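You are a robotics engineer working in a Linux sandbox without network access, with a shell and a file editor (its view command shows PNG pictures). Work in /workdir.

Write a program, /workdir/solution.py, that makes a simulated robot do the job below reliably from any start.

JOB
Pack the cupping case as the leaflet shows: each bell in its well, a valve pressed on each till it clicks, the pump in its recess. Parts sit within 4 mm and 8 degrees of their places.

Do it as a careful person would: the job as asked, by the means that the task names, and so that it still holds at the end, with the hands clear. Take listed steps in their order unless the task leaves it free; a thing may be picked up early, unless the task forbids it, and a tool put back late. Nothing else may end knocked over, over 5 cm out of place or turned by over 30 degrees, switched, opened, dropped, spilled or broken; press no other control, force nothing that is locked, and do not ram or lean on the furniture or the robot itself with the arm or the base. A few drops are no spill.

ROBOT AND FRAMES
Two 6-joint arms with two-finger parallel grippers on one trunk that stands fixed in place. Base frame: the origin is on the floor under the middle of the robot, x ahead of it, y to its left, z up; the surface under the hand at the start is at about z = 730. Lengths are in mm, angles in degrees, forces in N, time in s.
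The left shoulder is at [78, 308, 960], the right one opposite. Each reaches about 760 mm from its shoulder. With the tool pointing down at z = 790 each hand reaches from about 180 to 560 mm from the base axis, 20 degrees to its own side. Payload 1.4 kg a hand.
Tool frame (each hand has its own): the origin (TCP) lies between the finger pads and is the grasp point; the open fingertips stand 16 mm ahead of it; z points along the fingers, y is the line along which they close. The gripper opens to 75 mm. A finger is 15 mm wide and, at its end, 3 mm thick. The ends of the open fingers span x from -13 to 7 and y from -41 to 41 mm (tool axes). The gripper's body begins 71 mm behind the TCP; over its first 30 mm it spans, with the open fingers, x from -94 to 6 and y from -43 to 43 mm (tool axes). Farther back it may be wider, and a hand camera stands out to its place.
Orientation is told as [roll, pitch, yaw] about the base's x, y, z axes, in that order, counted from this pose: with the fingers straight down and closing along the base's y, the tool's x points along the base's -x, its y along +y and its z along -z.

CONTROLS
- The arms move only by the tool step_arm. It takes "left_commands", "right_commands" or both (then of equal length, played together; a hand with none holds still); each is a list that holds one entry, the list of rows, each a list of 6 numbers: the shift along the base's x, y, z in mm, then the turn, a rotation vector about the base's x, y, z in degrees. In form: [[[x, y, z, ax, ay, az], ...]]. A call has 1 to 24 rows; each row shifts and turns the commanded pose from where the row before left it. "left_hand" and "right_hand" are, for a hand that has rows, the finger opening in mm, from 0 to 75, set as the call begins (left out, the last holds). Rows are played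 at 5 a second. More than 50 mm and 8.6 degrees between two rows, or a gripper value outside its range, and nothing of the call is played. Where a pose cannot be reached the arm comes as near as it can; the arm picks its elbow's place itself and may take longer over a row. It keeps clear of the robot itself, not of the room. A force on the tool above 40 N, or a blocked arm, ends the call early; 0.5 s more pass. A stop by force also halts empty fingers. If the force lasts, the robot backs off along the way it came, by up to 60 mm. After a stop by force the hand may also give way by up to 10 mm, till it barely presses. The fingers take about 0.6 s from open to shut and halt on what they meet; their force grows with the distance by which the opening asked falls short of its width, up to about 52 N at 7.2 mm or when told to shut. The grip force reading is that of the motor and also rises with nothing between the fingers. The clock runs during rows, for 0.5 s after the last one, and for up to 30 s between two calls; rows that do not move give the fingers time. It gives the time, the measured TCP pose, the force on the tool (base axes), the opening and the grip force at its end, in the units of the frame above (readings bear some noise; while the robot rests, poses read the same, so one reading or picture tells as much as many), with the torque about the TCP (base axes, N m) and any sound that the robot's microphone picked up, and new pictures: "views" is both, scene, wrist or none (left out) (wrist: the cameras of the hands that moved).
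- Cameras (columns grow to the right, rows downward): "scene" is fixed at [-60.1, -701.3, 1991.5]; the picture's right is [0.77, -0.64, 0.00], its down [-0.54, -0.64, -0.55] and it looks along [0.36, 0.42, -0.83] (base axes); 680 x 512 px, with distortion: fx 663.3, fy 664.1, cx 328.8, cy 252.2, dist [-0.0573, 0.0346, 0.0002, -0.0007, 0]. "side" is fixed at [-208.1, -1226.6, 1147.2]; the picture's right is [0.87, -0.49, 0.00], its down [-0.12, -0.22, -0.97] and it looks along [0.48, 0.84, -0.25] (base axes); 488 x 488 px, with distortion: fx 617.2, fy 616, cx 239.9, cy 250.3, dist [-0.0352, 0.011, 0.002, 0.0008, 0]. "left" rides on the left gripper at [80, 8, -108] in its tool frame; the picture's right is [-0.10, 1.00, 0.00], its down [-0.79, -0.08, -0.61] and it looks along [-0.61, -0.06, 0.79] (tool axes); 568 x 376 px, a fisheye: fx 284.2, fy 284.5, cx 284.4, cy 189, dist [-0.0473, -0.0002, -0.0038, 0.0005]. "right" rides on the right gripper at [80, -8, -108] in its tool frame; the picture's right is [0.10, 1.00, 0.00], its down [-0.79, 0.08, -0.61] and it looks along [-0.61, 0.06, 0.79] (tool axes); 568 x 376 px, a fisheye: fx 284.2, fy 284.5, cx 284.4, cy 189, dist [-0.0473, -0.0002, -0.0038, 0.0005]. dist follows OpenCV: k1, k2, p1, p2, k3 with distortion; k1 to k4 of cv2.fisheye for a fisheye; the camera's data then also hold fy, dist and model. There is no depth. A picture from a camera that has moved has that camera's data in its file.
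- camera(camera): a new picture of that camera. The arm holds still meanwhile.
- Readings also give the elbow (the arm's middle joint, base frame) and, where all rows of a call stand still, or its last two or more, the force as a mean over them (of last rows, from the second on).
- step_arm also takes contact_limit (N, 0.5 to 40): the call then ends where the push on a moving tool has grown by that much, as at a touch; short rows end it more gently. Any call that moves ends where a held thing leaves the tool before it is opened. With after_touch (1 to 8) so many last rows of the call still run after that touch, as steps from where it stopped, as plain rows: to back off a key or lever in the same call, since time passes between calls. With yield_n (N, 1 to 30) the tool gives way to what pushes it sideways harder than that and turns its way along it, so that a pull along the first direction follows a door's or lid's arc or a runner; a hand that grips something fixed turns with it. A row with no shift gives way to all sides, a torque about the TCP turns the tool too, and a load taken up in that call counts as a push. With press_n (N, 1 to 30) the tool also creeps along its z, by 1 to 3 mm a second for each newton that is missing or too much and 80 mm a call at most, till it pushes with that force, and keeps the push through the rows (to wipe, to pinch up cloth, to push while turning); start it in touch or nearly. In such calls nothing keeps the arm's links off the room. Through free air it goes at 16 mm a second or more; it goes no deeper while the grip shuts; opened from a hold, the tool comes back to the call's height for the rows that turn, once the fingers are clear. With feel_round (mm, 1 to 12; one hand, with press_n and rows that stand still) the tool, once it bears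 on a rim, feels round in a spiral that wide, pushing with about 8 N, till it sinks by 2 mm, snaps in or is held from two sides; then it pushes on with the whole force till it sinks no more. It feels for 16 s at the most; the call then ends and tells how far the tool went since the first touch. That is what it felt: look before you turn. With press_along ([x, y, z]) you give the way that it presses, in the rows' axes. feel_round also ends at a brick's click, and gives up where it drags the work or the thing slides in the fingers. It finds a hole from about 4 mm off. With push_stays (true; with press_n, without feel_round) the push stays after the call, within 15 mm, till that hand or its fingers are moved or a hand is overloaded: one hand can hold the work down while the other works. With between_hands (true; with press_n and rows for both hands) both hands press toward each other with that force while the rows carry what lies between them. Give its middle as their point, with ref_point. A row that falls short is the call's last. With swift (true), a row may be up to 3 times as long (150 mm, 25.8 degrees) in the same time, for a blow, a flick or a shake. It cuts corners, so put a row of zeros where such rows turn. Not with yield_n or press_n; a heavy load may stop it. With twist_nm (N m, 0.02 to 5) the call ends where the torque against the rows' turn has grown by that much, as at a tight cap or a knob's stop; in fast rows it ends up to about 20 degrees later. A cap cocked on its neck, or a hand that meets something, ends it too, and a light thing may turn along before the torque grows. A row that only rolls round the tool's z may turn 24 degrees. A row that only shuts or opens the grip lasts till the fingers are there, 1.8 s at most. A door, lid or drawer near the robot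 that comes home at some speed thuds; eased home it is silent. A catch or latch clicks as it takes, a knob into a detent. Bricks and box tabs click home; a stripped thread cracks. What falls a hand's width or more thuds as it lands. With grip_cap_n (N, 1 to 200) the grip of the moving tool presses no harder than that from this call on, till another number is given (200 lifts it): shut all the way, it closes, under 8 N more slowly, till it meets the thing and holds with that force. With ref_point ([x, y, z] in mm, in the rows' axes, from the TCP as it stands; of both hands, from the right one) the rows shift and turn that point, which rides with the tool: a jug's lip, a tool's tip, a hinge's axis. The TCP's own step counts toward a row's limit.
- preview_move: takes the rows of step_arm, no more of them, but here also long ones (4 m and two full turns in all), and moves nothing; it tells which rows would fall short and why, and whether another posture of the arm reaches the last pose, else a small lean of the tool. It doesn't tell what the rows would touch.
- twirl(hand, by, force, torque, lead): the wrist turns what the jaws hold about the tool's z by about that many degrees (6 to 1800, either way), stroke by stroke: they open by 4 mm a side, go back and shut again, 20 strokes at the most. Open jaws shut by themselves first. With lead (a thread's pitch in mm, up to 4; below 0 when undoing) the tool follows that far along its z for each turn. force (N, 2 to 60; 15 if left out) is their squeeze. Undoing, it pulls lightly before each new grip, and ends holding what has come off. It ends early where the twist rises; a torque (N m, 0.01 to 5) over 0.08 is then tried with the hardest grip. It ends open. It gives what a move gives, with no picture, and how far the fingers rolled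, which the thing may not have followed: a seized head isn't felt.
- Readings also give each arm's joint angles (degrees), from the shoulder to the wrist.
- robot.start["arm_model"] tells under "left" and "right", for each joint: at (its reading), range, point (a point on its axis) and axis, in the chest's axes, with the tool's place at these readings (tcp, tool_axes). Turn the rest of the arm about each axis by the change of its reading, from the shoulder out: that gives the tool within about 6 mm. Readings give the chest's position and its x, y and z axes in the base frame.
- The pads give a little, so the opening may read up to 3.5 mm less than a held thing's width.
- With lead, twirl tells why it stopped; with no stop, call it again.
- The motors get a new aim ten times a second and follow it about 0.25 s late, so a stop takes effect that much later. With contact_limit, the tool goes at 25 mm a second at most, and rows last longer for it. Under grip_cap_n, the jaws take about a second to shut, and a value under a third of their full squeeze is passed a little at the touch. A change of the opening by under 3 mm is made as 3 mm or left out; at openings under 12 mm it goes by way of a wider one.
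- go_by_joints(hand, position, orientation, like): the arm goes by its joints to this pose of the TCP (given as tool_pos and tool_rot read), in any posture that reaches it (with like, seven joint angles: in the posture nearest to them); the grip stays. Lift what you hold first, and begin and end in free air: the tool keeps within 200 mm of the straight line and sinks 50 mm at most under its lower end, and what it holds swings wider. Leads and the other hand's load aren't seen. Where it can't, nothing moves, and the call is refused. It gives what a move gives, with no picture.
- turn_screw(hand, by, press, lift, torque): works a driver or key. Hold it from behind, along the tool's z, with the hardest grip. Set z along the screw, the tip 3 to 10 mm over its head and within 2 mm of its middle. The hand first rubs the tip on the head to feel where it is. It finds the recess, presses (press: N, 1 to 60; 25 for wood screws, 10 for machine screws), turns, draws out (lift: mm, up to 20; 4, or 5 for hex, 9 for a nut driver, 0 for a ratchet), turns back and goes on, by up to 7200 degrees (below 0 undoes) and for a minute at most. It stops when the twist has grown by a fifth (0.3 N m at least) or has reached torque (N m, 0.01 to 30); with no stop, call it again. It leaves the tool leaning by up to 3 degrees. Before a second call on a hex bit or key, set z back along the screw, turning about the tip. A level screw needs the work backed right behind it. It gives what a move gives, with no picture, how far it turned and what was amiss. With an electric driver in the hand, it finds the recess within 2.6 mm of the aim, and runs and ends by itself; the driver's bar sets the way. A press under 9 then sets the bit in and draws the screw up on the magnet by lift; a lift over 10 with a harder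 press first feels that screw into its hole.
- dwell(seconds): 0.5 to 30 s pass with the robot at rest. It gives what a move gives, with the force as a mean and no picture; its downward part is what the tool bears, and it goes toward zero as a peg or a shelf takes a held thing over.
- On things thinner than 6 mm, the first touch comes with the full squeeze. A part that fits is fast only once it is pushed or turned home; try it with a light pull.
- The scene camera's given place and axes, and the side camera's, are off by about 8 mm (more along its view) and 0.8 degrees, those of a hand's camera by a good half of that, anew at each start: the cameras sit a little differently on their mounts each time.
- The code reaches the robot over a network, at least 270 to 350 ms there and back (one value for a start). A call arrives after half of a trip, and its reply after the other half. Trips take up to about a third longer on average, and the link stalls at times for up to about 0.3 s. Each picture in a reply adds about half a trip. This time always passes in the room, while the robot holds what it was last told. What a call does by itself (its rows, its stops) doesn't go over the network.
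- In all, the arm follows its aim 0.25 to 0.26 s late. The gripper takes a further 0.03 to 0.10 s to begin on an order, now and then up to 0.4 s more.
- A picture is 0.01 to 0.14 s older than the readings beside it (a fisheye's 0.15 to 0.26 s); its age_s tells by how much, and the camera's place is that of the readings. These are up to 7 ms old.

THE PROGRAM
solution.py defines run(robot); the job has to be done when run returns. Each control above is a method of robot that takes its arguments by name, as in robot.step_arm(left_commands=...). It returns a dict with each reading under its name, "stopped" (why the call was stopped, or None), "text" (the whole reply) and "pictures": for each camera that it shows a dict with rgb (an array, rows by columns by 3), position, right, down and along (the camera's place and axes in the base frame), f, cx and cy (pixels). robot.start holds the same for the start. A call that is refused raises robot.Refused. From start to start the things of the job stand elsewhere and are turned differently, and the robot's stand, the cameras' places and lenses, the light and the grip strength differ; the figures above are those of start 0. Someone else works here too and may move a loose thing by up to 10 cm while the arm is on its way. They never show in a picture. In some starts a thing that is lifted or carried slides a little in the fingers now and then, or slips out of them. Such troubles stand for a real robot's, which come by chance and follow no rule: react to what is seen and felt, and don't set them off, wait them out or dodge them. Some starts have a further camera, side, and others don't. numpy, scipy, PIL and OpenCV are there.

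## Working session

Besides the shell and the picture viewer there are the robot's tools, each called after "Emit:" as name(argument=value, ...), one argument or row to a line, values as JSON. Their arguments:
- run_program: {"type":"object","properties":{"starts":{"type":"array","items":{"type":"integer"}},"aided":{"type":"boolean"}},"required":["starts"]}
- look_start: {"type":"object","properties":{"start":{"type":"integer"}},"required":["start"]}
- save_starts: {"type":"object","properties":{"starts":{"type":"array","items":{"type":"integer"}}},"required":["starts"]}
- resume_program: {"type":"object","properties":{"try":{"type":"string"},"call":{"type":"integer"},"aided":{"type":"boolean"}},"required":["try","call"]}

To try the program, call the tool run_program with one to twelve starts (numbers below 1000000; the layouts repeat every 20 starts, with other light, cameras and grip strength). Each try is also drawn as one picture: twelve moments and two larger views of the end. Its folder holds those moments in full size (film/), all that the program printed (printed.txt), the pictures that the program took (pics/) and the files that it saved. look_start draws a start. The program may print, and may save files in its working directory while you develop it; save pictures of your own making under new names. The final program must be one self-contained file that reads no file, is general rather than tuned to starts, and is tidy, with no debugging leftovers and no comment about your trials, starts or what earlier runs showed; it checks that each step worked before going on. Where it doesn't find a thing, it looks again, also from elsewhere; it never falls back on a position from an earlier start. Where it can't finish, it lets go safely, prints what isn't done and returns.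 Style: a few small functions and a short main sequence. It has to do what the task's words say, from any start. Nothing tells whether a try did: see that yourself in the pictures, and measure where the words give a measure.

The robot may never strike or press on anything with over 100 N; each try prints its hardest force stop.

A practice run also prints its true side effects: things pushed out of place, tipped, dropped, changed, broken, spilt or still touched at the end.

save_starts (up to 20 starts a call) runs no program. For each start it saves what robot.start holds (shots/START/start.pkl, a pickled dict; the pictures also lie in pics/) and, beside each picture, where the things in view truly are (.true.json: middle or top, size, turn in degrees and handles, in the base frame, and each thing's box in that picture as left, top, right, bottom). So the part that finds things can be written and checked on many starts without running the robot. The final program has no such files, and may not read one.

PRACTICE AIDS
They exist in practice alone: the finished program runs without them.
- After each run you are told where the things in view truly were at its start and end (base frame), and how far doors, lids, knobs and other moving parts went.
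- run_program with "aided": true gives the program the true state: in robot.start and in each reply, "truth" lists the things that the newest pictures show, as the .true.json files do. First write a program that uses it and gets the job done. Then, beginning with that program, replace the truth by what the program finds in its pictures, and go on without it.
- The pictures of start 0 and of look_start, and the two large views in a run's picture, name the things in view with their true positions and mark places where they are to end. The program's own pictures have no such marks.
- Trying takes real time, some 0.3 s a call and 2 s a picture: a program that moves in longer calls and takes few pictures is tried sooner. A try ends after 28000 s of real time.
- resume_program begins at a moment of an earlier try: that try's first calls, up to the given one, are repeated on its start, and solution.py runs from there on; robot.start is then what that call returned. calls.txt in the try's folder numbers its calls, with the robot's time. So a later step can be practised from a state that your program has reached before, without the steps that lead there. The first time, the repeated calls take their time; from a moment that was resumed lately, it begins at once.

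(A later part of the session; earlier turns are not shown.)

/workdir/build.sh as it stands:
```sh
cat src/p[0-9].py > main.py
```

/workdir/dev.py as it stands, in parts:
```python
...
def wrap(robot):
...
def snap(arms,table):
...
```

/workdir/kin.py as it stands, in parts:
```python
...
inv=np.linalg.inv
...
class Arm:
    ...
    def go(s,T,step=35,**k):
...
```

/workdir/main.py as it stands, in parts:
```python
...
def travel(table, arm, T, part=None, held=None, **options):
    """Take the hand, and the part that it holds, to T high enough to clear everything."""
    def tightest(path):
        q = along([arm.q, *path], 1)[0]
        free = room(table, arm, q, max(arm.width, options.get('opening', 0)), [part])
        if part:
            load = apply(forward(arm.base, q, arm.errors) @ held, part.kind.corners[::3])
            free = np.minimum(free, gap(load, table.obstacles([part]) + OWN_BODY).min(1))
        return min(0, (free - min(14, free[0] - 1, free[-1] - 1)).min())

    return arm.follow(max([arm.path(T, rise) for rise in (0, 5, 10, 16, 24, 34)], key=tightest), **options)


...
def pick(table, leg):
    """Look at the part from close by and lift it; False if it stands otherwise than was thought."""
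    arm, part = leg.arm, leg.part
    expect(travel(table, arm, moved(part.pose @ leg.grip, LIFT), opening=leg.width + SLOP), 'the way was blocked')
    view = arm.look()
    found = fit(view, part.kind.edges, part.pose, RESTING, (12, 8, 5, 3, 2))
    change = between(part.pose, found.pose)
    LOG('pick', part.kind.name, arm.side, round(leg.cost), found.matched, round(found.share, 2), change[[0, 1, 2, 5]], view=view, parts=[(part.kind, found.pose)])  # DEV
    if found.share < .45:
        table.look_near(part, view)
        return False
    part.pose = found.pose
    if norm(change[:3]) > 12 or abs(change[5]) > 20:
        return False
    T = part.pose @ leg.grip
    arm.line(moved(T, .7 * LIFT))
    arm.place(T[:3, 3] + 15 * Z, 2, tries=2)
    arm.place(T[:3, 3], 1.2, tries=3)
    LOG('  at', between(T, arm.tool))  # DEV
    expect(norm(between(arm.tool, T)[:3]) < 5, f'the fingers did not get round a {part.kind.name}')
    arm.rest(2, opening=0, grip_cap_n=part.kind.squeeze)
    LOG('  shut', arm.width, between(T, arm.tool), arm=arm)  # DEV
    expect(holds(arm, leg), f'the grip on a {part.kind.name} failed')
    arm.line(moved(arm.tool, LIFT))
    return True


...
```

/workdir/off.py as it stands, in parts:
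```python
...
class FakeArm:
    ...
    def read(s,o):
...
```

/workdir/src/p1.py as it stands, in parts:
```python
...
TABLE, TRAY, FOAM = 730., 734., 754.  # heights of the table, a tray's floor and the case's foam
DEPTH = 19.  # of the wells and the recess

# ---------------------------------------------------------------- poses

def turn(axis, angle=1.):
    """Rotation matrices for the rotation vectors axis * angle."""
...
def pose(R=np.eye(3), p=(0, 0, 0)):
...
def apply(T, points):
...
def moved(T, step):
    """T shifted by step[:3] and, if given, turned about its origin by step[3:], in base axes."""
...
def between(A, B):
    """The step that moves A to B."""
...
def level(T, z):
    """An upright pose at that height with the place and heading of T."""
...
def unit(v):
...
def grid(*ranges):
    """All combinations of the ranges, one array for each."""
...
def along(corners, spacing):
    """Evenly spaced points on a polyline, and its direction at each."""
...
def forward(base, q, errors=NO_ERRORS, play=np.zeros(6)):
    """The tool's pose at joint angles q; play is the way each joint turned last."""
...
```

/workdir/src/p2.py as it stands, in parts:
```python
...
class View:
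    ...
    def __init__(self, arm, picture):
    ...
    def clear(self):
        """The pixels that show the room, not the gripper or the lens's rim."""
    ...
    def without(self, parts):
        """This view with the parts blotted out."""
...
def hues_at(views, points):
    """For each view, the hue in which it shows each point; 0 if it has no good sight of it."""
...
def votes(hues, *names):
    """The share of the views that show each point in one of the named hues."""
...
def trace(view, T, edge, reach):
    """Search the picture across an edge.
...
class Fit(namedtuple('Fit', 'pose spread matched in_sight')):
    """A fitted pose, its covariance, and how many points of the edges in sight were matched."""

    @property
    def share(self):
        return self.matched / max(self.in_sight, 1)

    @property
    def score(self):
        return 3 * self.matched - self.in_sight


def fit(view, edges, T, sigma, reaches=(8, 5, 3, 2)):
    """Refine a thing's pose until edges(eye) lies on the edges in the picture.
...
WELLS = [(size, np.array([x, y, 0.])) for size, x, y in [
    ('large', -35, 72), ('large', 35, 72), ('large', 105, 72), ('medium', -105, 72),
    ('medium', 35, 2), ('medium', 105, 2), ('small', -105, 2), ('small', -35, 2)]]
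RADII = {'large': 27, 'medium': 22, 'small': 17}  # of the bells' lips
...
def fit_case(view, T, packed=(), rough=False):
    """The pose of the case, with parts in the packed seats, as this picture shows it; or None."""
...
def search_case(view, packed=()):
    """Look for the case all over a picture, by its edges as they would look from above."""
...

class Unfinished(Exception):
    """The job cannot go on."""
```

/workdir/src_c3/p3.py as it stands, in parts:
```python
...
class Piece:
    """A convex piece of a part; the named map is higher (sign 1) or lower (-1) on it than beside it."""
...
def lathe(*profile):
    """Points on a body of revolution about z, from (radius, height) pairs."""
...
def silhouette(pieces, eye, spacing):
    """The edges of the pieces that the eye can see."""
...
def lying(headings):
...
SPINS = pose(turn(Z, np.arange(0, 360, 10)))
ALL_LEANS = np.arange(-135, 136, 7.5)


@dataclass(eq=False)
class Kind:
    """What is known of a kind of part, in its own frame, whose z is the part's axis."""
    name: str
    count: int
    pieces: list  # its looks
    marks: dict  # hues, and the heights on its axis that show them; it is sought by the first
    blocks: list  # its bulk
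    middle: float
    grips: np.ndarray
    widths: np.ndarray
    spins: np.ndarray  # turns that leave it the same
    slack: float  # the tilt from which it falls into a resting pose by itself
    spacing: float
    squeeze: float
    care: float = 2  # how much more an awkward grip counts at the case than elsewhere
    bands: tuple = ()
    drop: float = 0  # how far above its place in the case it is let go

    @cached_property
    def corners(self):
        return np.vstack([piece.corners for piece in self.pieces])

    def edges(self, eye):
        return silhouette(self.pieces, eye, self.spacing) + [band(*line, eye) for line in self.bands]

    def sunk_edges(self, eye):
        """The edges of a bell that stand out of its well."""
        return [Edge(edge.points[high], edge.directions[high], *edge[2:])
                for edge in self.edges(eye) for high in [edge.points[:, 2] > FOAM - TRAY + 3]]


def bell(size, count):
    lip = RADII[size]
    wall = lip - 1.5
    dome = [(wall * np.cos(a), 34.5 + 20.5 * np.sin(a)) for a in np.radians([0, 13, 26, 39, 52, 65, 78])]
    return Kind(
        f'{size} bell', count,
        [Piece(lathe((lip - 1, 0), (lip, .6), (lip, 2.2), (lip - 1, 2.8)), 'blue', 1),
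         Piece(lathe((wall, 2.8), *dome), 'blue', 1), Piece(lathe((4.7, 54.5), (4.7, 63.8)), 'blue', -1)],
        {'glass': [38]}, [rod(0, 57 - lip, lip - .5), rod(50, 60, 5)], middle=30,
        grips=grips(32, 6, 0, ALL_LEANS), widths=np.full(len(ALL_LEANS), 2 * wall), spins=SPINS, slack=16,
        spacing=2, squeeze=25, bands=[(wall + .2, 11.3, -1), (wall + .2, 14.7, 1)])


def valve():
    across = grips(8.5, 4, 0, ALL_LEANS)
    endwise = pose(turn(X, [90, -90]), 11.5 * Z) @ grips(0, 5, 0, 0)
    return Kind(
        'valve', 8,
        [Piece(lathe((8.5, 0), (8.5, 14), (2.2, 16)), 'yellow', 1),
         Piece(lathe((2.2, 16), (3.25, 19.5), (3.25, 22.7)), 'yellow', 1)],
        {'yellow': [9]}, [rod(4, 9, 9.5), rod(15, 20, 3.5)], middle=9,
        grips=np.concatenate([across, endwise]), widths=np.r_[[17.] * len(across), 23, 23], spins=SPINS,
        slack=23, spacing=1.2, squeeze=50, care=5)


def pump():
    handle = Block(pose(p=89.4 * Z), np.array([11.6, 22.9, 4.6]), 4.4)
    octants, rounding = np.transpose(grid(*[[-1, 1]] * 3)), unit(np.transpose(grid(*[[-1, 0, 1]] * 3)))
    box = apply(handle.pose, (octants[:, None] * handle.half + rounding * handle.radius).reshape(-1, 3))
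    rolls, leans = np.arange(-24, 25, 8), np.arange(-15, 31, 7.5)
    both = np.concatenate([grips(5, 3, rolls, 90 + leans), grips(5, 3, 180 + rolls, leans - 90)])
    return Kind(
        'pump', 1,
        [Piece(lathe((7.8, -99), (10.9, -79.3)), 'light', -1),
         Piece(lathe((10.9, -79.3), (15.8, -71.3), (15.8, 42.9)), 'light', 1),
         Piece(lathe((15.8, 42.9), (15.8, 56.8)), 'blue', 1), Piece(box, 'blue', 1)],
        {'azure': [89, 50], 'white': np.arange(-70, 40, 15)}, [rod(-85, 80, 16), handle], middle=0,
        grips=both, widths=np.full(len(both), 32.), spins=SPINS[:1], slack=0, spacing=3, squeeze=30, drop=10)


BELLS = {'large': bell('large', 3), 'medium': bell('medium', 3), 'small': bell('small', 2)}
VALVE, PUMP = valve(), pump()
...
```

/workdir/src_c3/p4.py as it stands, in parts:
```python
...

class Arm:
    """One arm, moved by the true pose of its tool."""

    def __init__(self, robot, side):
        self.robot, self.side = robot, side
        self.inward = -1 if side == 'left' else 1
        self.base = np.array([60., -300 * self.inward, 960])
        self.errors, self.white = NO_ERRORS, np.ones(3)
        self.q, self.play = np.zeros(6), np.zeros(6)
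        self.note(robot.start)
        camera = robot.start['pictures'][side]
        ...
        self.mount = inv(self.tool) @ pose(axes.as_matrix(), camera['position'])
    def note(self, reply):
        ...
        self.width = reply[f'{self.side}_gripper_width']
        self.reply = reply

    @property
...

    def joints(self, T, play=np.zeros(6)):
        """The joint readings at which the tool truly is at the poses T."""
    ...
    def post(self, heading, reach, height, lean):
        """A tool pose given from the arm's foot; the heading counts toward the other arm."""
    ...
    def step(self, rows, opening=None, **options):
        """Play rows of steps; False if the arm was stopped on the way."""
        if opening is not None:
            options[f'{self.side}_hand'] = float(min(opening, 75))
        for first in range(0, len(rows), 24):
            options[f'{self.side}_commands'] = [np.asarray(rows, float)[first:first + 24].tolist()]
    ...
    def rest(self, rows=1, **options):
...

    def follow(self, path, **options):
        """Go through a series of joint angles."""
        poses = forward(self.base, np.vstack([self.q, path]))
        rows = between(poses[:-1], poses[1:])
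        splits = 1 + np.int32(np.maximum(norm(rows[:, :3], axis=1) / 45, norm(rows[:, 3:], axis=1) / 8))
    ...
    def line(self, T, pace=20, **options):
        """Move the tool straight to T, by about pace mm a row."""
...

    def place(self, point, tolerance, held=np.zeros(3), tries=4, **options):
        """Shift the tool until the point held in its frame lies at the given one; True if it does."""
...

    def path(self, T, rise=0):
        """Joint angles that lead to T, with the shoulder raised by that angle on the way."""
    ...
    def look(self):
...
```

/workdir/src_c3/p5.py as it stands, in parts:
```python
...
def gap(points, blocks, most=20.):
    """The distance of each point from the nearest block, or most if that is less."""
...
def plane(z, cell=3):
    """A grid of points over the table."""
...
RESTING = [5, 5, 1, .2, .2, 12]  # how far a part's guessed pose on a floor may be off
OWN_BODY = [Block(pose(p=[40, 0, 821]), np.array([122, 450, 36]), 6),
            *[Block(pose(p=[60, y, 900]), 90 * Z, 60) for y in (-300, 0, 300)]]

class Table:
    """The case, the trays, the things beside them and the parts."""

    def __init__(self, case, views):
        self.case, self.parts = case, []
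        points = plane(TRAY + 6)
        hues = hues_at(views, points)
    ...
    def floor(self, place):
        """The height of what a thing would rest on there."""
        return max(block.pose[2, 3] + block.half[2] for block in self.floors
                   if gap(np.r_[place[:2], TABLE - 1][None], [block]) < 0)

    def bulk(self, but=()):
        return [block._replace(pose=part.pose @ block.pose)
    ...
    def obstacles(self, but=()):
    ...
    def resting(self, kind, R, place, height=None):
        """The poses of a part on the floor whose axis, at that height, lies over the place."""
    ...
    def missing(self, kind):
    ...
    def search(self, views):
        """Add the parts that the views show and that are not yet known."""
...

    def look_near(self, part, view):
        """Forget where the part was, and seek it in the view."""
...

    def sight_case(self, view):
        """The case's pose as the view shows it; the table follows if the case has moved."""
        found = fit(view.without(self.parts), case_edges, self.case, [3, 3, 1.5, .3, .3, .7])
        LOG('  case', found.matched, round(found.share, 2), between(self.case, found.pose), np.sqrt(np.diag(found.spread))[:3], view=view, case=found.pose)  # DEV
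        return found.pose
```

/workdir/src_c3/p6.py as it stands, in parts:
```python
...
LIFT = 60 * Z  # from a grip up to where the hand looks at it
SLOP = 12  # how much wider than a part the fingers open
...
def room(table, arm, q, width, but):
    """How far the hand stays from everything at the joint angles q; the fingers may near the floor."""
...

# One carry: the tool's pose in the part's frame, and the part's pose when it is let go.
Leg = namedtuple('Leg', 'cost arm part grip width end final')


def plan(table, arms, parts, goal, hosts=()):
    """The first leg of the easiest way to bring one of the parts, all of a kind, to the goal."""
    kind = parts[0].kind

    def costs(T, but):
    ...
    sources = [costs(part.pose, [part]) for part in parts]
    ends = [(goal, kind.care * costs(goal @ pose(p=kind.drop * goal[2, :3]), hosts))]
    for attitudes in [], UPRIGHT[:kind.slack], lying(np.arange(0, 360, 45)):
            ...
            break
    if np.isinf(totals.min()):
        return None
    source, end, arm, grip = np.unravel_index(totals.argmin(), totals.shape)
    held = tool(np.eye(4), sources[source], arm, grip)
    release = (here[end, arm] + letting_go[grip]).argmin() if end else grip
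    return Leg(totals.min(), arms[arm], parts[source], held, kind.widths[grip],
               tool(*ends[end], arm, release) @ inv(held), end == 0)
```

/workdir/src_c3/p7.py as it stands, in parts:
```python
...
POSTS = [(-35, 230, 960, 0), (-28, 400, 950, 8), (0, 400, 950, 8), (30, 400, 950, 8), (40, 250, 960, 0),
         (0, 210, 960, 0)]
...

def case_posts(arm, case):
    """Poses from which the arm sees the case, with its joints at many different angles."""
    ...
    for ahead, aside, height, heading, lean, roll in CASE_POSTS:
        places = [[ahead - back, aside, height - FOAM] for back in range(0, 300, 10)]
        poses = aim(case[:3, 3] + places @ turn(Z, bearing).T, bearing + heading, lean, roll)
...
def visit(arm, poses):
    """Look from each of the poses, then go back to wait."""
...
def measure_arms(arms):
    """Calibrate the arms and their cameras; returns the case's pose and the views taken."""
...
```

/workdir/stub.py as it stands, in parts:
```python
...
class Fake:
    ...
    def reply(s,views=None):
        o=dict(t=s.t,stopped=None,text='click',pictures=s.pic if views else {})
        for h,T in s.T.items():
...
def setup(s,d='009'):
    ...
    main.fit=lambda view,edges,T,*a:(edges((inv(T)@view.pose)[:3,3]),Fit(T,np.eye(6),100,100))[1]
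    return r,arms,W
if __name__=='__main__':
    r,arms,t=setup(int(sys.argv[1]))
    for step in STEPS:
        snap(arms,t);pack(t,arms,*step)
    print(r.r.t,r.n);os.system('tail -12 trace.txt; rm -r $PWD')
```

View /workdir/v/a.png

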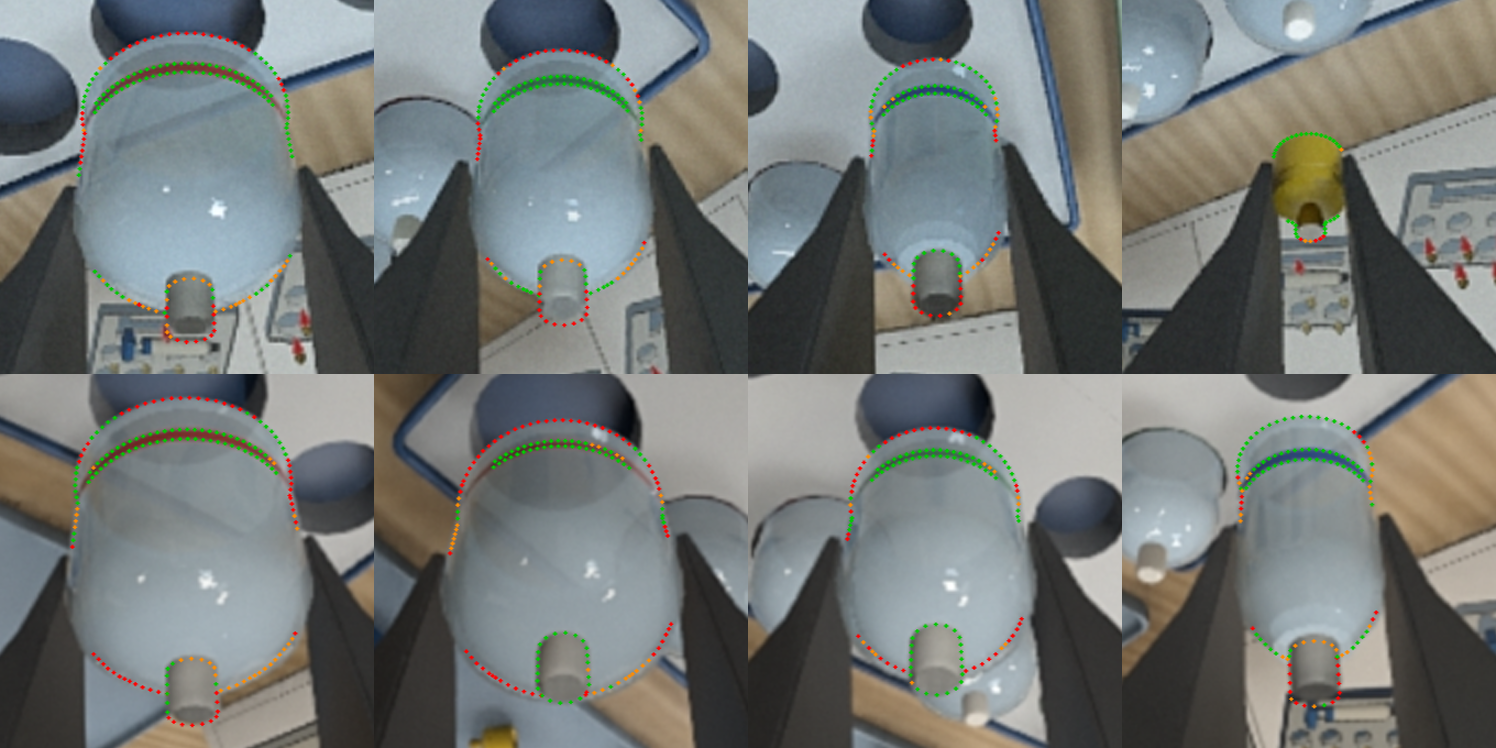

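```bash
cd /workdir && python3 - <<'E'
def sub(f,a,b):
    s=open(f).read();assert a in s,(f,a);open(f,'w').write(s.replace(a,b,1))
def cut(f,a,b,new):
    s=open(f).read();i=s.index(a);j=s.index(b,i) if b else len(s);open(f,'w').write(s[:i]+new+s[j:])
# ---- p3
f='src/p3.py'
sub(f,'''    drop: float = 0  # how far above its place in the case it is let go
''','''    entry: float = DEPTH  # how far above its seat it begins to enter
    drop: float = 0  # how far above its seat it is let go
''')
cut(f,'    def sunk_edges','def bell(','\n')
s=open(f).read().replace('\n\n\n\ndef bell','\n\n\ndef bell');open(f,'w').write(s)
sub(f,"""Piece(lathe((wall, 2.8), *dome), 'blue', 1), Piece(lathe((4.7, 54.5), (4.7, 63.8)), 'blue', -1)],""","""Piece(lathe((wall, 2.8), *dome), 'blue', 1), NIPPLE],""")
sub(f,"ALL_LEANS = np.arange(-135, 136, 7.5)\n","ALL_LEANS = np.arange(-135, 136, 7.5)\nNIPPLE = Piece(lathe((4.7, 54.5), (4.7, 63.8)), 'blue', -1)\n")
sub(f,"squeeze=50, care=5)","squeeze=50, care=5, entry=8)")
sub(f,"squeeze=30, drop=10)","squeeze=30, drop=9)")
sub(f,'''@dataclass(eq=False)
class Part:
    kind: Kind
    pose: np.ndarray
    packed: bool = False
''','''@dataclass(eq=False)
class Seat:
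    kind: Kind
    pose: np.ndarray  # in the case's frame
    host: 'Seat' = None  # of the bell under a valve


BELL_SEATS = [Seat(BELLS[size], pose(p=centre - DEPTH * Z)) for size, centre in WELLS]
VALVE_SEATS = [Seat(VALVE, seat.pose @ pose(p=56 * Z), seat) for seat in BELL_SEATS]
SEATS = [*BELL_SEATS, *VALVE_SEATS, Seat(PUMP, pose(lying(0), [0, -72, 16 - DEPTH]))]  # in the leaflet's order


@dataclass(eq=False)
class Part:
    kind: Kind
    pose: np.ndarray
    seat: Seat = None  # once it is packed
''')
cut(f,'''
    @property
    def lowest''',None,'')
# ---- p4
f='src/p4.py'
sub(f,'''class Arm:
''','''STIFFNESS = np.array([1.4, 1.4, 1.4, .2, .2, .2])  # of the joints, in N m a degree


class Arm:
''')
sub(f,"        self.q, self.play = np.zeros(6), np.zeros(6)\n","        self.q, self.play, self.opening = np.zeros(6), np.zeros(6), 75\n")
sub(f,'''    def joints(self''','''    @property
    def loaded(self):
        return self.opening == 0 and self.width > 3

    def joints(self''')
sub(f,"            options[f'{self.side}_hand'] = float(min(opening, 75))\n","            self.opening = options[f'{self.side}_hand'] = float(min(opening, 75))\n")
sub(f,'''    def follow(self, path, **options):
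        """Go through a series of joint angles."""
        poses = forward(self.base, np.vstack([self.q, path]))
''','''    def follow(self, path, start=None, **options):
        """Go through a series of joint angles."""
        poses = forward(self.base, np.vstack([self.q if start is None else start, path]))
''')
cut(f,'    def place(','    def path(','''    def lower(self, point, held=np.zeros(3), pace=8):
        """Lower the point held in the tool's frame to the given one, or until it lightly meets something.

        The joints' friction makes a tool wander that goes up and down by turns, so it only goes down,
        and is set right sideways at each step. Returns how far short of the point it has stopped.
        """
        miss, pushed = point - apply(self.tool, [held])[0], 0
        while miss[2] < -1 and pushed < 8 and not self.reply['stopped']:
            drop, before = np.clip(-miss[2], 2, pace), miss[2]
            self.line(moved(self.tool, [*np.clip(.7 * miss[:2], -4, 4), -drop]))
            miss = point - apply(self.tool, [held])[0]
            pushed = max(0, pushed + drop + before - miss[2])
            LOG('      low', -miss, pushed, arm=self)  # DEV
        return -miss[2]

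    def press(self):
        """Push straight down, harder and harder until something snaps, then ease off; True if it snapped."""
        start, q, snapped = self.tool, self.q, False
        slopes = between(forward(self.base, q), forward(self.base, q + .01 * np.eye(6))) / .01
        levers, aimed = np.degrees(slopes[:, 2]) / 1000, q
        for force in range(8, 44, 4):
            aimed, before = q - force * levers / STIFFNESS, aimed
            going = self.follow(np.linspace(before, aimed, 3)[[1, 2, 2]], before)
            snapped = any(sound in self.reply['text'].partition('heard')[2] for sound in ('snap', 'click'))
            LOG('      press', force, between(start, self.tool)[:5], arm=self)  # DEV
            if not going:
                return snapped
            if snapped or self.reply[f'{self.side}_ft_force'][2] > 32 or norm(between(start, self.tool)[:2]) > 6:
                break
        self.follow(np.linspace(aimed, q, 6)[1:], aimed)
        LOG('      eased', between(start, self.tool)[:5], arm=self)  # DEV
        return snapped

''')
# ---- p5
f='src/p5.py'
cut(f,'    def __init__(self, case, views):','        points = plane(TRAY + 6)','''    def __init__(self):
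        self.case, self.trays, self.fixtures, self.parts = None, [], [], []

    @property
    def packed(self):
        return {part.seat: part for part in self.parts if part.seat}

    def loose(self, kind):
        return [part for part in self.parts if part.kind is kind and not part.seat]

    def move_case(self, T):
        self.case = level(T, FOAM)
        for seat, part in self.packed.items():
            part.pose = self.case @ seat.pose

    def map(self, views):
        """Work out anew from the views where everything is."""
        found = [fit_case(view, self.case, self.packed) for view in views]
        if sum(bool(fit and fit.matched > 100) for fit in found) < 3:
            found = [search_case(view, self.packed) for view in views]
        if not any(found):
            raise Unfinished('the case was not found')
        self.move_case(max(filter(None, found), key=lambda fit: fit.score).pose)
        self.find_fixtures(views)
        self.parts = [part for part in self.packed.values() if shown(part, views)]
        self.search(views)
        for seat in set(SEATS) - set(VALVE_SEATS) - set(self.packed):
            for part in self.loose(seat.kind):
                if sits(part.pose, self.case @ seat.pose):
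                    part.seat = seat
        LOG('map', self.case[:2, 3], len(self.packed), [self.missing(k) for k in (*BELLS.values(), VALVE, PUMP)])  # DEV

    def find_fixtures(self, views):
        case = self.case
''')
sub(f,'''        """The height of what a thing would rest on there."""
''','''        """The height of what a thing would rest on there."""
        x, y, _ = apply(inv(self.case), [place])[0]
        if any(norm(centre[:2] - [x, y]) < RADII[size] for size, centre in WELLS) or abs(x) < 102 and abs(y + 72) < 17:
            return FOAM - DEPTH
''')
sub(f,'''class Table:
''','''def shown(part, views):
    """Whether the views show the part's hue where the part is thought to be."""
    hue, heights = next(iter(part.kind.marks.items()))
    hues = hues_at(views, apply(part.pose, np.outer(heights, Z)))
    return not hues.any() or votes(hues, hue).max() > .3


def sits(T, goal):
    return norm(T[:3, 3] - goal[:3, 3]) < 4 and T[:3, 2] @ goal[:3, 2] > .99


class Table:
''')
cut(f,'    def look_near',None,'''    def sight_case(self, view):
        """The case's pose as this view shows it; the packed parts follow if it has moved."""
        view = view.without([part for part in self.parts if not part.seat])
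        found = fit_case(view, self.case, self.packed)
        LOG('  case', found and (found.matched, round(found.share, 2)), found and between(self.case, found.pose), view=view, case=found.pose if found else self.case)  # DEV
        expect(found, 'the case is not where it was')
        self.move_case(found.pose)
        return found.pose

    def sight_packed(self, view, part, T):
        """Fit a part in the case at about the pose T by what shows best of it there."""
        pieces = [NIPPLE] if NIPPLE in part.kind.pieces else [p for p in part.kind.pieces if p.looks[0] != 'light']
        nearness = {other: norm(other.middle - view.pose[:3, 3]) for other in self.parts}
        view = view.without([other for other in self.parts if nearness[other] < nearness[part]])
        found = fit(view, lambda eye: silhouette(pieces, eye, 1.2), T, [2, 2, .7, .3, .3, .3], (6, 4, 2.5, 2))
        LOG('  packed', found.matched, round(found.share, 2), between(T, found.pose)[:3], view=view, parts=[(part.kind, found.pose)])  # DEV
        expect(found.matched > 8 and found.share > .5 and sits(found.pose, T), f'a {part.kind.name} is not in its place')
        return found.pose
''')
# ---- p2
f='src/p2.py'
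cut(f,'''

class Unfinished''',None,'')
sub('src/p1.py','''

# ---------------------------------------------------------------- poses''','''

class Unfinished(Exception):
    """The job cannot go on."""


class Mishap(Exception):
    """Something is not as it was thought to be; the table has to be looked over again."""


def expect(condition, trouble):
    if not condition:
        raise Mishap(trouble)


# ---------------------------------------------------------------- poses''')
# ---- p6
f='src/p6.py'
sub(f,'''# One carry: the tool's pose in the part's frame, and the part's pose when it is let go.
Leg = namedtuple('Leg', 'cost arm part grip width end final')


def plan(table, arms, parts, goal, hosts=()):
    """The first leg of the easiest way to bring one of the parts, all of a kind, to the goal."""
    kind = parts[0].kind
''','''# One carry: the tool's pose in the part's frame, and the part's pose before and after.
Leg = namedtuple('Leg', 'cost arm part grip width start end final')


def plan(table, arms, seat):
    """The first leg of the easiest way to bring a part to the seat."""
    kind, parts, goal = seat.kind, table.loose(seat.kind), table.case @ seat.pose
    expect(parts, f'no {kind.name} was found')
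''')
sub(f,"goal[2, :3]), hosts))]","goal[2, :3]), [table.packed.get(seat.host)]))]")
sub(f,'''    if np.isinf(totals.min()):
        return None
''','''    expect(np.isfinite(totals.min()), f'no {kind.name} is within reach')
''')
sub(f,"kind.widths[grip],\n","kind.widths[grip], parts[source].pose,\n")
# ---- p7
f='src/p7.py'
sub(f,'def case_posts(arm, case):','def case_posts(arm, case, higher=0):')
sub(f,'height - FOAM]','height + higher - FOAM]')
s=open(f).read();open(f,'w').write(s+'''

def survey(table, arms, attempt):
    """Look the whole table over again, from other places at each attempt."""
    views, shift = [], np.array([(0, 0, 0, 0), (12, -30, -20, 0), (-12, 20, -20, 6)][attempt % 3])
    for arm in arms:
        wait(table, arm)
    for arm in arms:
        views += visit(arm, [*[arm.post(*post + shift) for post in POSTS], *case_posts(arm, table.case, 35)])
    table.map(views)
''')
E
cat > src/p8.py <<'E'


# ---------------------------------------------------------------- handling a part

def travel(table, arm, T, part=None, held=None, **options):
    """Take the hand, and the part that it holds, to T high enough to clear everything."""
    def tightest(path):
        q = along([arm.q, *path], 1)[0]
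        free = room(table, arm, q, max(arm.width, options.get('opening', 0)), [part])
        if part:
            load = apply(forward(arm.base, q, arm.errors) @ held, part.kind.corners[::3])
            free = np.minimum(free, gap(load, table.obstacles([part]) + OWN_BODY).min(1))
        return min(0, (free - min(14, free[0] - 1, free[-1] - 1)).min())

    return arm.follow(max([arm.path(T, rise) for rise in (0, 5, 10, 16, 24, 34)], key=tightest), **options)


def wait(table, arm):
    T = arm.post(*POSTS[0])
    if norm(between(arm.tool, T)[:3]) > 20:
        travel(table, arm, T)


def holds(leg):
    return -4.5 < leg.arm.width - leg.width < 2.5


def let_go(leg):
    leg.arm.rest(2, opening=max(leg.width, leg.arm.width * leg.arm.loaded) + SLOP)
    leg.arm.line(moved(leg.arm.tool, LIFT))


def pick(table, leg):
    """Look at the part from close by and lift it; False if it stands otherwise than was thought."""
    arm, part, name = leg.arm, leg.part, leg.part.kind.name
    expect(travel(table, arm, moved(part.pose @ leg.grip, LIFT), opening=leg.width + SLOP), 'the way was blocked')
    view = arm.look()
    found = fit(view, part.kind.edges, part.pose, RESTING, (12, 8, 5, 3, 2))
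    change = between(part.pose, found.pose)
    LOG('pick', part.kind.name, arm.side, round(leg.cost), leg.final, part.middle, found.matched, round(found.share, 2), change[[0, 1, 2, 5]], view=view, parts=[(part.kind, found.pose)])  # DEV
    expect(found.share > .45, f'a {name} is not where it was')
    part.pose = found.pose
    if norm(change[:3]) > 12 or abs(change[5]) > 20:
        return False
    T = part.pose @ leg.grip
    arm.line(moved(T, .45 * LIFT))
    expect(arm.lower(T[:3, 3]) < 4, f'the fingers did not get round a {name}')
    arm.rest(2, opening=0, grip_cap_n=part.kind.squeeze)
    LOG('  shut', arm.width, between(T, arm.tool), arm=arm)  # DEV
    if not holds(leg):
        let_go(leg)
        raise Mishap(f'the grip on a {name} failed')
    arm.line(moved(arm.tool, LIFT))
    return True


def inspect(leg, held):
    """Look at the part in the fingers; returns the view and the part's pose in the tool's frame."""
    view, kind = leg.arm.look(), leg.part.kind
    expect(holds(leg), f'a {kind.name} slipped out of the fingers')

    def attempt(slide, sigma):
        axes = np.kron(np.eye(2), view.tool[:3, :3]) * sigma
        return fit(view, kind.edges, view.tool @ moved(pose(), slide) @ held, axes @ axes.T, (12, 8, 5, 3, 2))

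    found = attempt(np.zeros(6), [2, .5, 2, .4, .5, .4])
    slid = max((attempt([0, 0, z, 0, tilt, 0], [4, .5, 4, .5, 6, .5]) for z, tilt in zip(*grid([0, 7], [-12, 0, 12]))),
               key=lambda fit: fit.score)
    LOG('  held', found.matched, round(found.share, 2), between(held, inv(view.tool) @ found.pose)[[0, 2, 4]], 'slid', slid.matched, round(slid.share, 2), between(held, inv(view.tool) @ slid.pose)[[0, 2, 4]], view=view, parts=[(kind, found.pose)], arm=leg.arm)  # DEV
    leg.part.pose = (slid if slid.share > found.share + .15 else found).pose
    return view, inv(view.tool) @ leg.part.pose


def set_down(table, leg, end):
    """Put the part on the floor, to be gripped anew."""
    arm, kind = leg.arm, leg.part.kind
    _, held = inspect(leg, inv(leg.grip))
    place = apply(end, [kind.middle * Z])[0]
    T = table.resting(kind, (arm.tool @ held)[:3, :3], place)
    arm.line(moved(T, 20 * Z) @ inv(held))
    arm.lower(T[:3, 3], held[:3, 3])
    T = arm.tool @ held
    LOG('  down', T[:3, 2], apply(T, kind.corners)[:, 2].min() - table.floor(place), arm=arm)  # DEV
    let_go(leg)
    axis = T[:3, 2]
    R = np.eye(3) if axis[2] > .7 else lying(np.degrees(np.arctan2(axis[1], axis[0])))
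    leg.part.pose = table.resting(kind, R, T[:3, 3], 0)


# Where to aim beside a seat, ahead of the camera and to its side, try by try.
ASIDE = [(0, 0), (0, 0), (-1.2, 0), (1.2, 0), (0, 1.2), (0, -1.2), (-2.4, 0), (2.4, 0)]


def insert(table, leg, seat):
    """Lower the part into its seat; where it meets the rim, lift it, look again and aim a little aside."""
    arm, kind, held = leg.arm, seat.kind, inv(leg.grip)
    for aside in ASIDE:
        view, held = inspect(leg, held)
        goal = table.sight_case(view) @ seat.pose
        if seat.host:
            bell = table.sight_packed(view, table.packed[seat.host], goal @ inv(seat.pose) @ seat.host.pose)
            goal = bell @ inv(seat.host.pose) @ seat.pose
        righting = Rotation.align_vectors([goal[:3, 2]], [leg.part.pose[:3, 2]])[0]
        expect(np.degrees(righting.magnitude()) < 25, f'a {kind.name} has turned in the fingers')
        ahead = unit((goal[:3, 3] - view.pose[:3, 3]) * [1, 1, 0])
        point = goal[:3, 3] + aside @ np.array([ahead, np.cross(Z, ahead)])
        tool = pose(righting.as_matrix() @ leg.part.pose[:3, :3], point) @ inv(held)
        arm.line(moved(tool, (kind.entry + 13) * Z))
        short = arm.lower(point + (kind.entry - 7) * Z, held[:3, 3], pace=4)
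        LOG('  entered' if short < 3.5 else '  BLOCKED', aside, short)  # DEV
        if short < 3.5:
            return arm.lower(goal[:3, 3] + kind.drop * Z, held[:3, 3], pace=12)
        arm.line(moved(arm.tool, (LIFT[2] - kind.entry) * Z))
    raise Mishap(f'a {kind.name} did not go into its place')


def seat_part(table, leg, seat):
    """Put the held part into its seat, press a valve until it snaps on, let go and check it."""
    insert(table, leg, seat)
    expect(not seat.host or leg.arm.press(), 'a valve did not click')
    let_go(leg)
    leg.part.pose, leg.part.seat = table.case @ seat.pose, seat
    view = leg.arm.look()
    try:
        table.sight_packed(view, leg.part, table.sight_case(view) @ seat.pose)
    except Mishap:
        leg.part.seat = seat.host and seat
        raise


def put_back(table, leg):
    """Bring what the hand still holds back to where it was, and lift the hand clear."""
    arm = leg.arm
    if arm.loaded:
        arm.line(moved(arm.tool, .5 * LIFT))
        travel(table, arm, moved(leg.start @ leg.grip, LIFT), leg.part, inv(leg.grip))
        arm.rest()
        arm.lower((leg.start @ leg.grip)[:3, 3], pace=12)
    let_go(leg)


# ---------------------------------------------------------------- the job

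def fill(table, arms, seat):
    """Bring a part to the seat, with new grips on the way where it takes them."""
    for _ in range(8):
        leg = plan(table, arms, seat)
        wait(table, arms[leg.arm is arms[0]])
        try:
            if pick(table, leg):
                expect(holds(leg) and travel(table, leg.arm, moved(leg.end @ leg.grip, LIFT), leg.part, inv(leg.grip)),
                       f'a {seat.kind.name} was not brought over')
                if leg.final:
                    return seat_part(table, leg, seat)
                set_down(table, leg, leg.end)
        except Mishap:
            put_back(table, leg)
            raise
    raise Mishap(f'no good grip was found on a {seat.kind.name}')


def pack(table, arms):
    """Fill the seats in their order; after a mishap, look the table over and go on."""
    for attempt in range(12):
        try:
            for seat in SEATS:
                if seat not in table.packed:
                    snap(arms, table)  # DEV
                    fill(table, arms, seat)
            return
        except Mishap as trouble:
            print(f'{trouble}; looking again')
            LOG('MISHAP', trouble)  # DEV
            survey(table, arms, attempt)


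def run(robot):
    arms, table = [Arm(robot, side) for side in ('left', 'right')], Table()
    try:
        table.case, views = measure_arms(arms)
        table.map(views)
        pack(table, arms)
        for arm in arms:
            wait(table, arm)
    except (Unfinished, robot.Refused) as trouble:
        print(trouble)
    undone = [seat.kind.name for seat in SEATS if seat not in table.packed]
    print('not packed: ' + ', '.join(undone) if undone else 'the case is packed')
E
cat >> dev.py <<'E'
main.snap=snap
E
cat > solution.py <<'E'
import sys; sys.path.insert(0,'/workdir')
import dev,main
def run(robot):
    main.run(dev.wrap(robot))
E
sh build.sh; sed -n '/^def setup/,$p' stub.py >/dev/null; python3 - <<'E'
s=open('/workdir/stub.py').read()
s=s[:s.index("if __name__")]+'''if __name__=='__main__':
    r,arms,t=setup(int(sys.argv[1]))
    pack(t,arms)
    print(r.r.t,r.n,len(t.packed));os.system('tail -12 trace.txt; rm -r $PWD')
'''
s=s.replace("text='click'","text='heard: snap'").replace("    return r,arms,W","    for p in W.parts:p.__dict__.pop('packed',None)\n    for a in arms:a.opening=75\n    return r,arms,W")
open('/workdir/stub.py','w').write(s)
E
time python3 stub.py 6
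```

```text
#543   shut 32.0 [-0.  0.  0.  0.  0. -0.] F[0, 0, 0] heard: snap
#547   held 100 1.0 [-0. -0.  0.] slid 100 1.0 [ -2.8  -1.5 -12. ] F[0, 0, 0] heard: snap
#547   case (100, 1.0) [0. 0. 0. 0. 0. 0.] [o111]
#549       low [-0. -0. 16.] 0 F[0, 0, 0] heard: snap
#550       low [-0. -0. 12.] 0 F[0, 0, 0] heard: snap
#551       low [-0. -0.  8.] 0 F[0, 0, 0] heard: snap
#552       low [-0. -0.  4.] 0 F[0, 0, 0] heard: snap
#553       low [-0. -0. -0.] 0 F[0, 0, 0] heard: snap
#553   entered (0, 0) -0.0 
#554       low [-0. -0. -0.] 0 F[0, 0, 0] heard: snap
#557   case (100, 1.0) [0. 0. 0. 0. 0. 0.] [o112]
#557   packed 100 1.0 [0. 0. 0.] [o113]
820.850000000028 557 17
real	0m20.540s
user	0m20.588s
sys	0m0.237s
```

```bash
cd /workdir && python3 - <<'E'
def sub(f,a,b):
    s=open(f).read();assert a in s,(f,a);open(f,'w').write(s.replace(a,b,1))
f='src/p4.py'
sub(f,"        self.q, self.play, self.opening = np.zeros(6), np.zeros(6), 75\n","        self.q, self.play = np.zeros(6), np.zeros(6)\n        self.opening, self.snapped = 75, False\n")
sub(f,"        self.reply = reply\n","        self.snapped |= any(sound in reply['text'].partition('heard')[2] for sound in ('snap', 'click'))\n        self.reply = reply\n")
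sub(f,"start, q, snapped = self.tool, self.q, False","start, q = self.tool, self.q")
sub(f,"            snapped = any(sound in self.reply['text'].partition('heard')[2] for sound in ('snap', 'click'))\n","")
sub(f,"                return snapped\n            if snapped or","                return self.snapped\n            if self.snapped or")
sub(f,"        return snapped\n","        return self.snapped\n")
sub('src/p8.py',"    insert(table, leg, seat)\n    expect(not","    leg.arm.snapped = False\n    insert(table, leg, seat)\n    expect(not")
sub('stub.py',"a.opening=75","a.opening=75;a.snapped=False")
E
sh build.sh; python3 stub.py 7 | tail -1
```

```text
832.9000000000298 586 17
```

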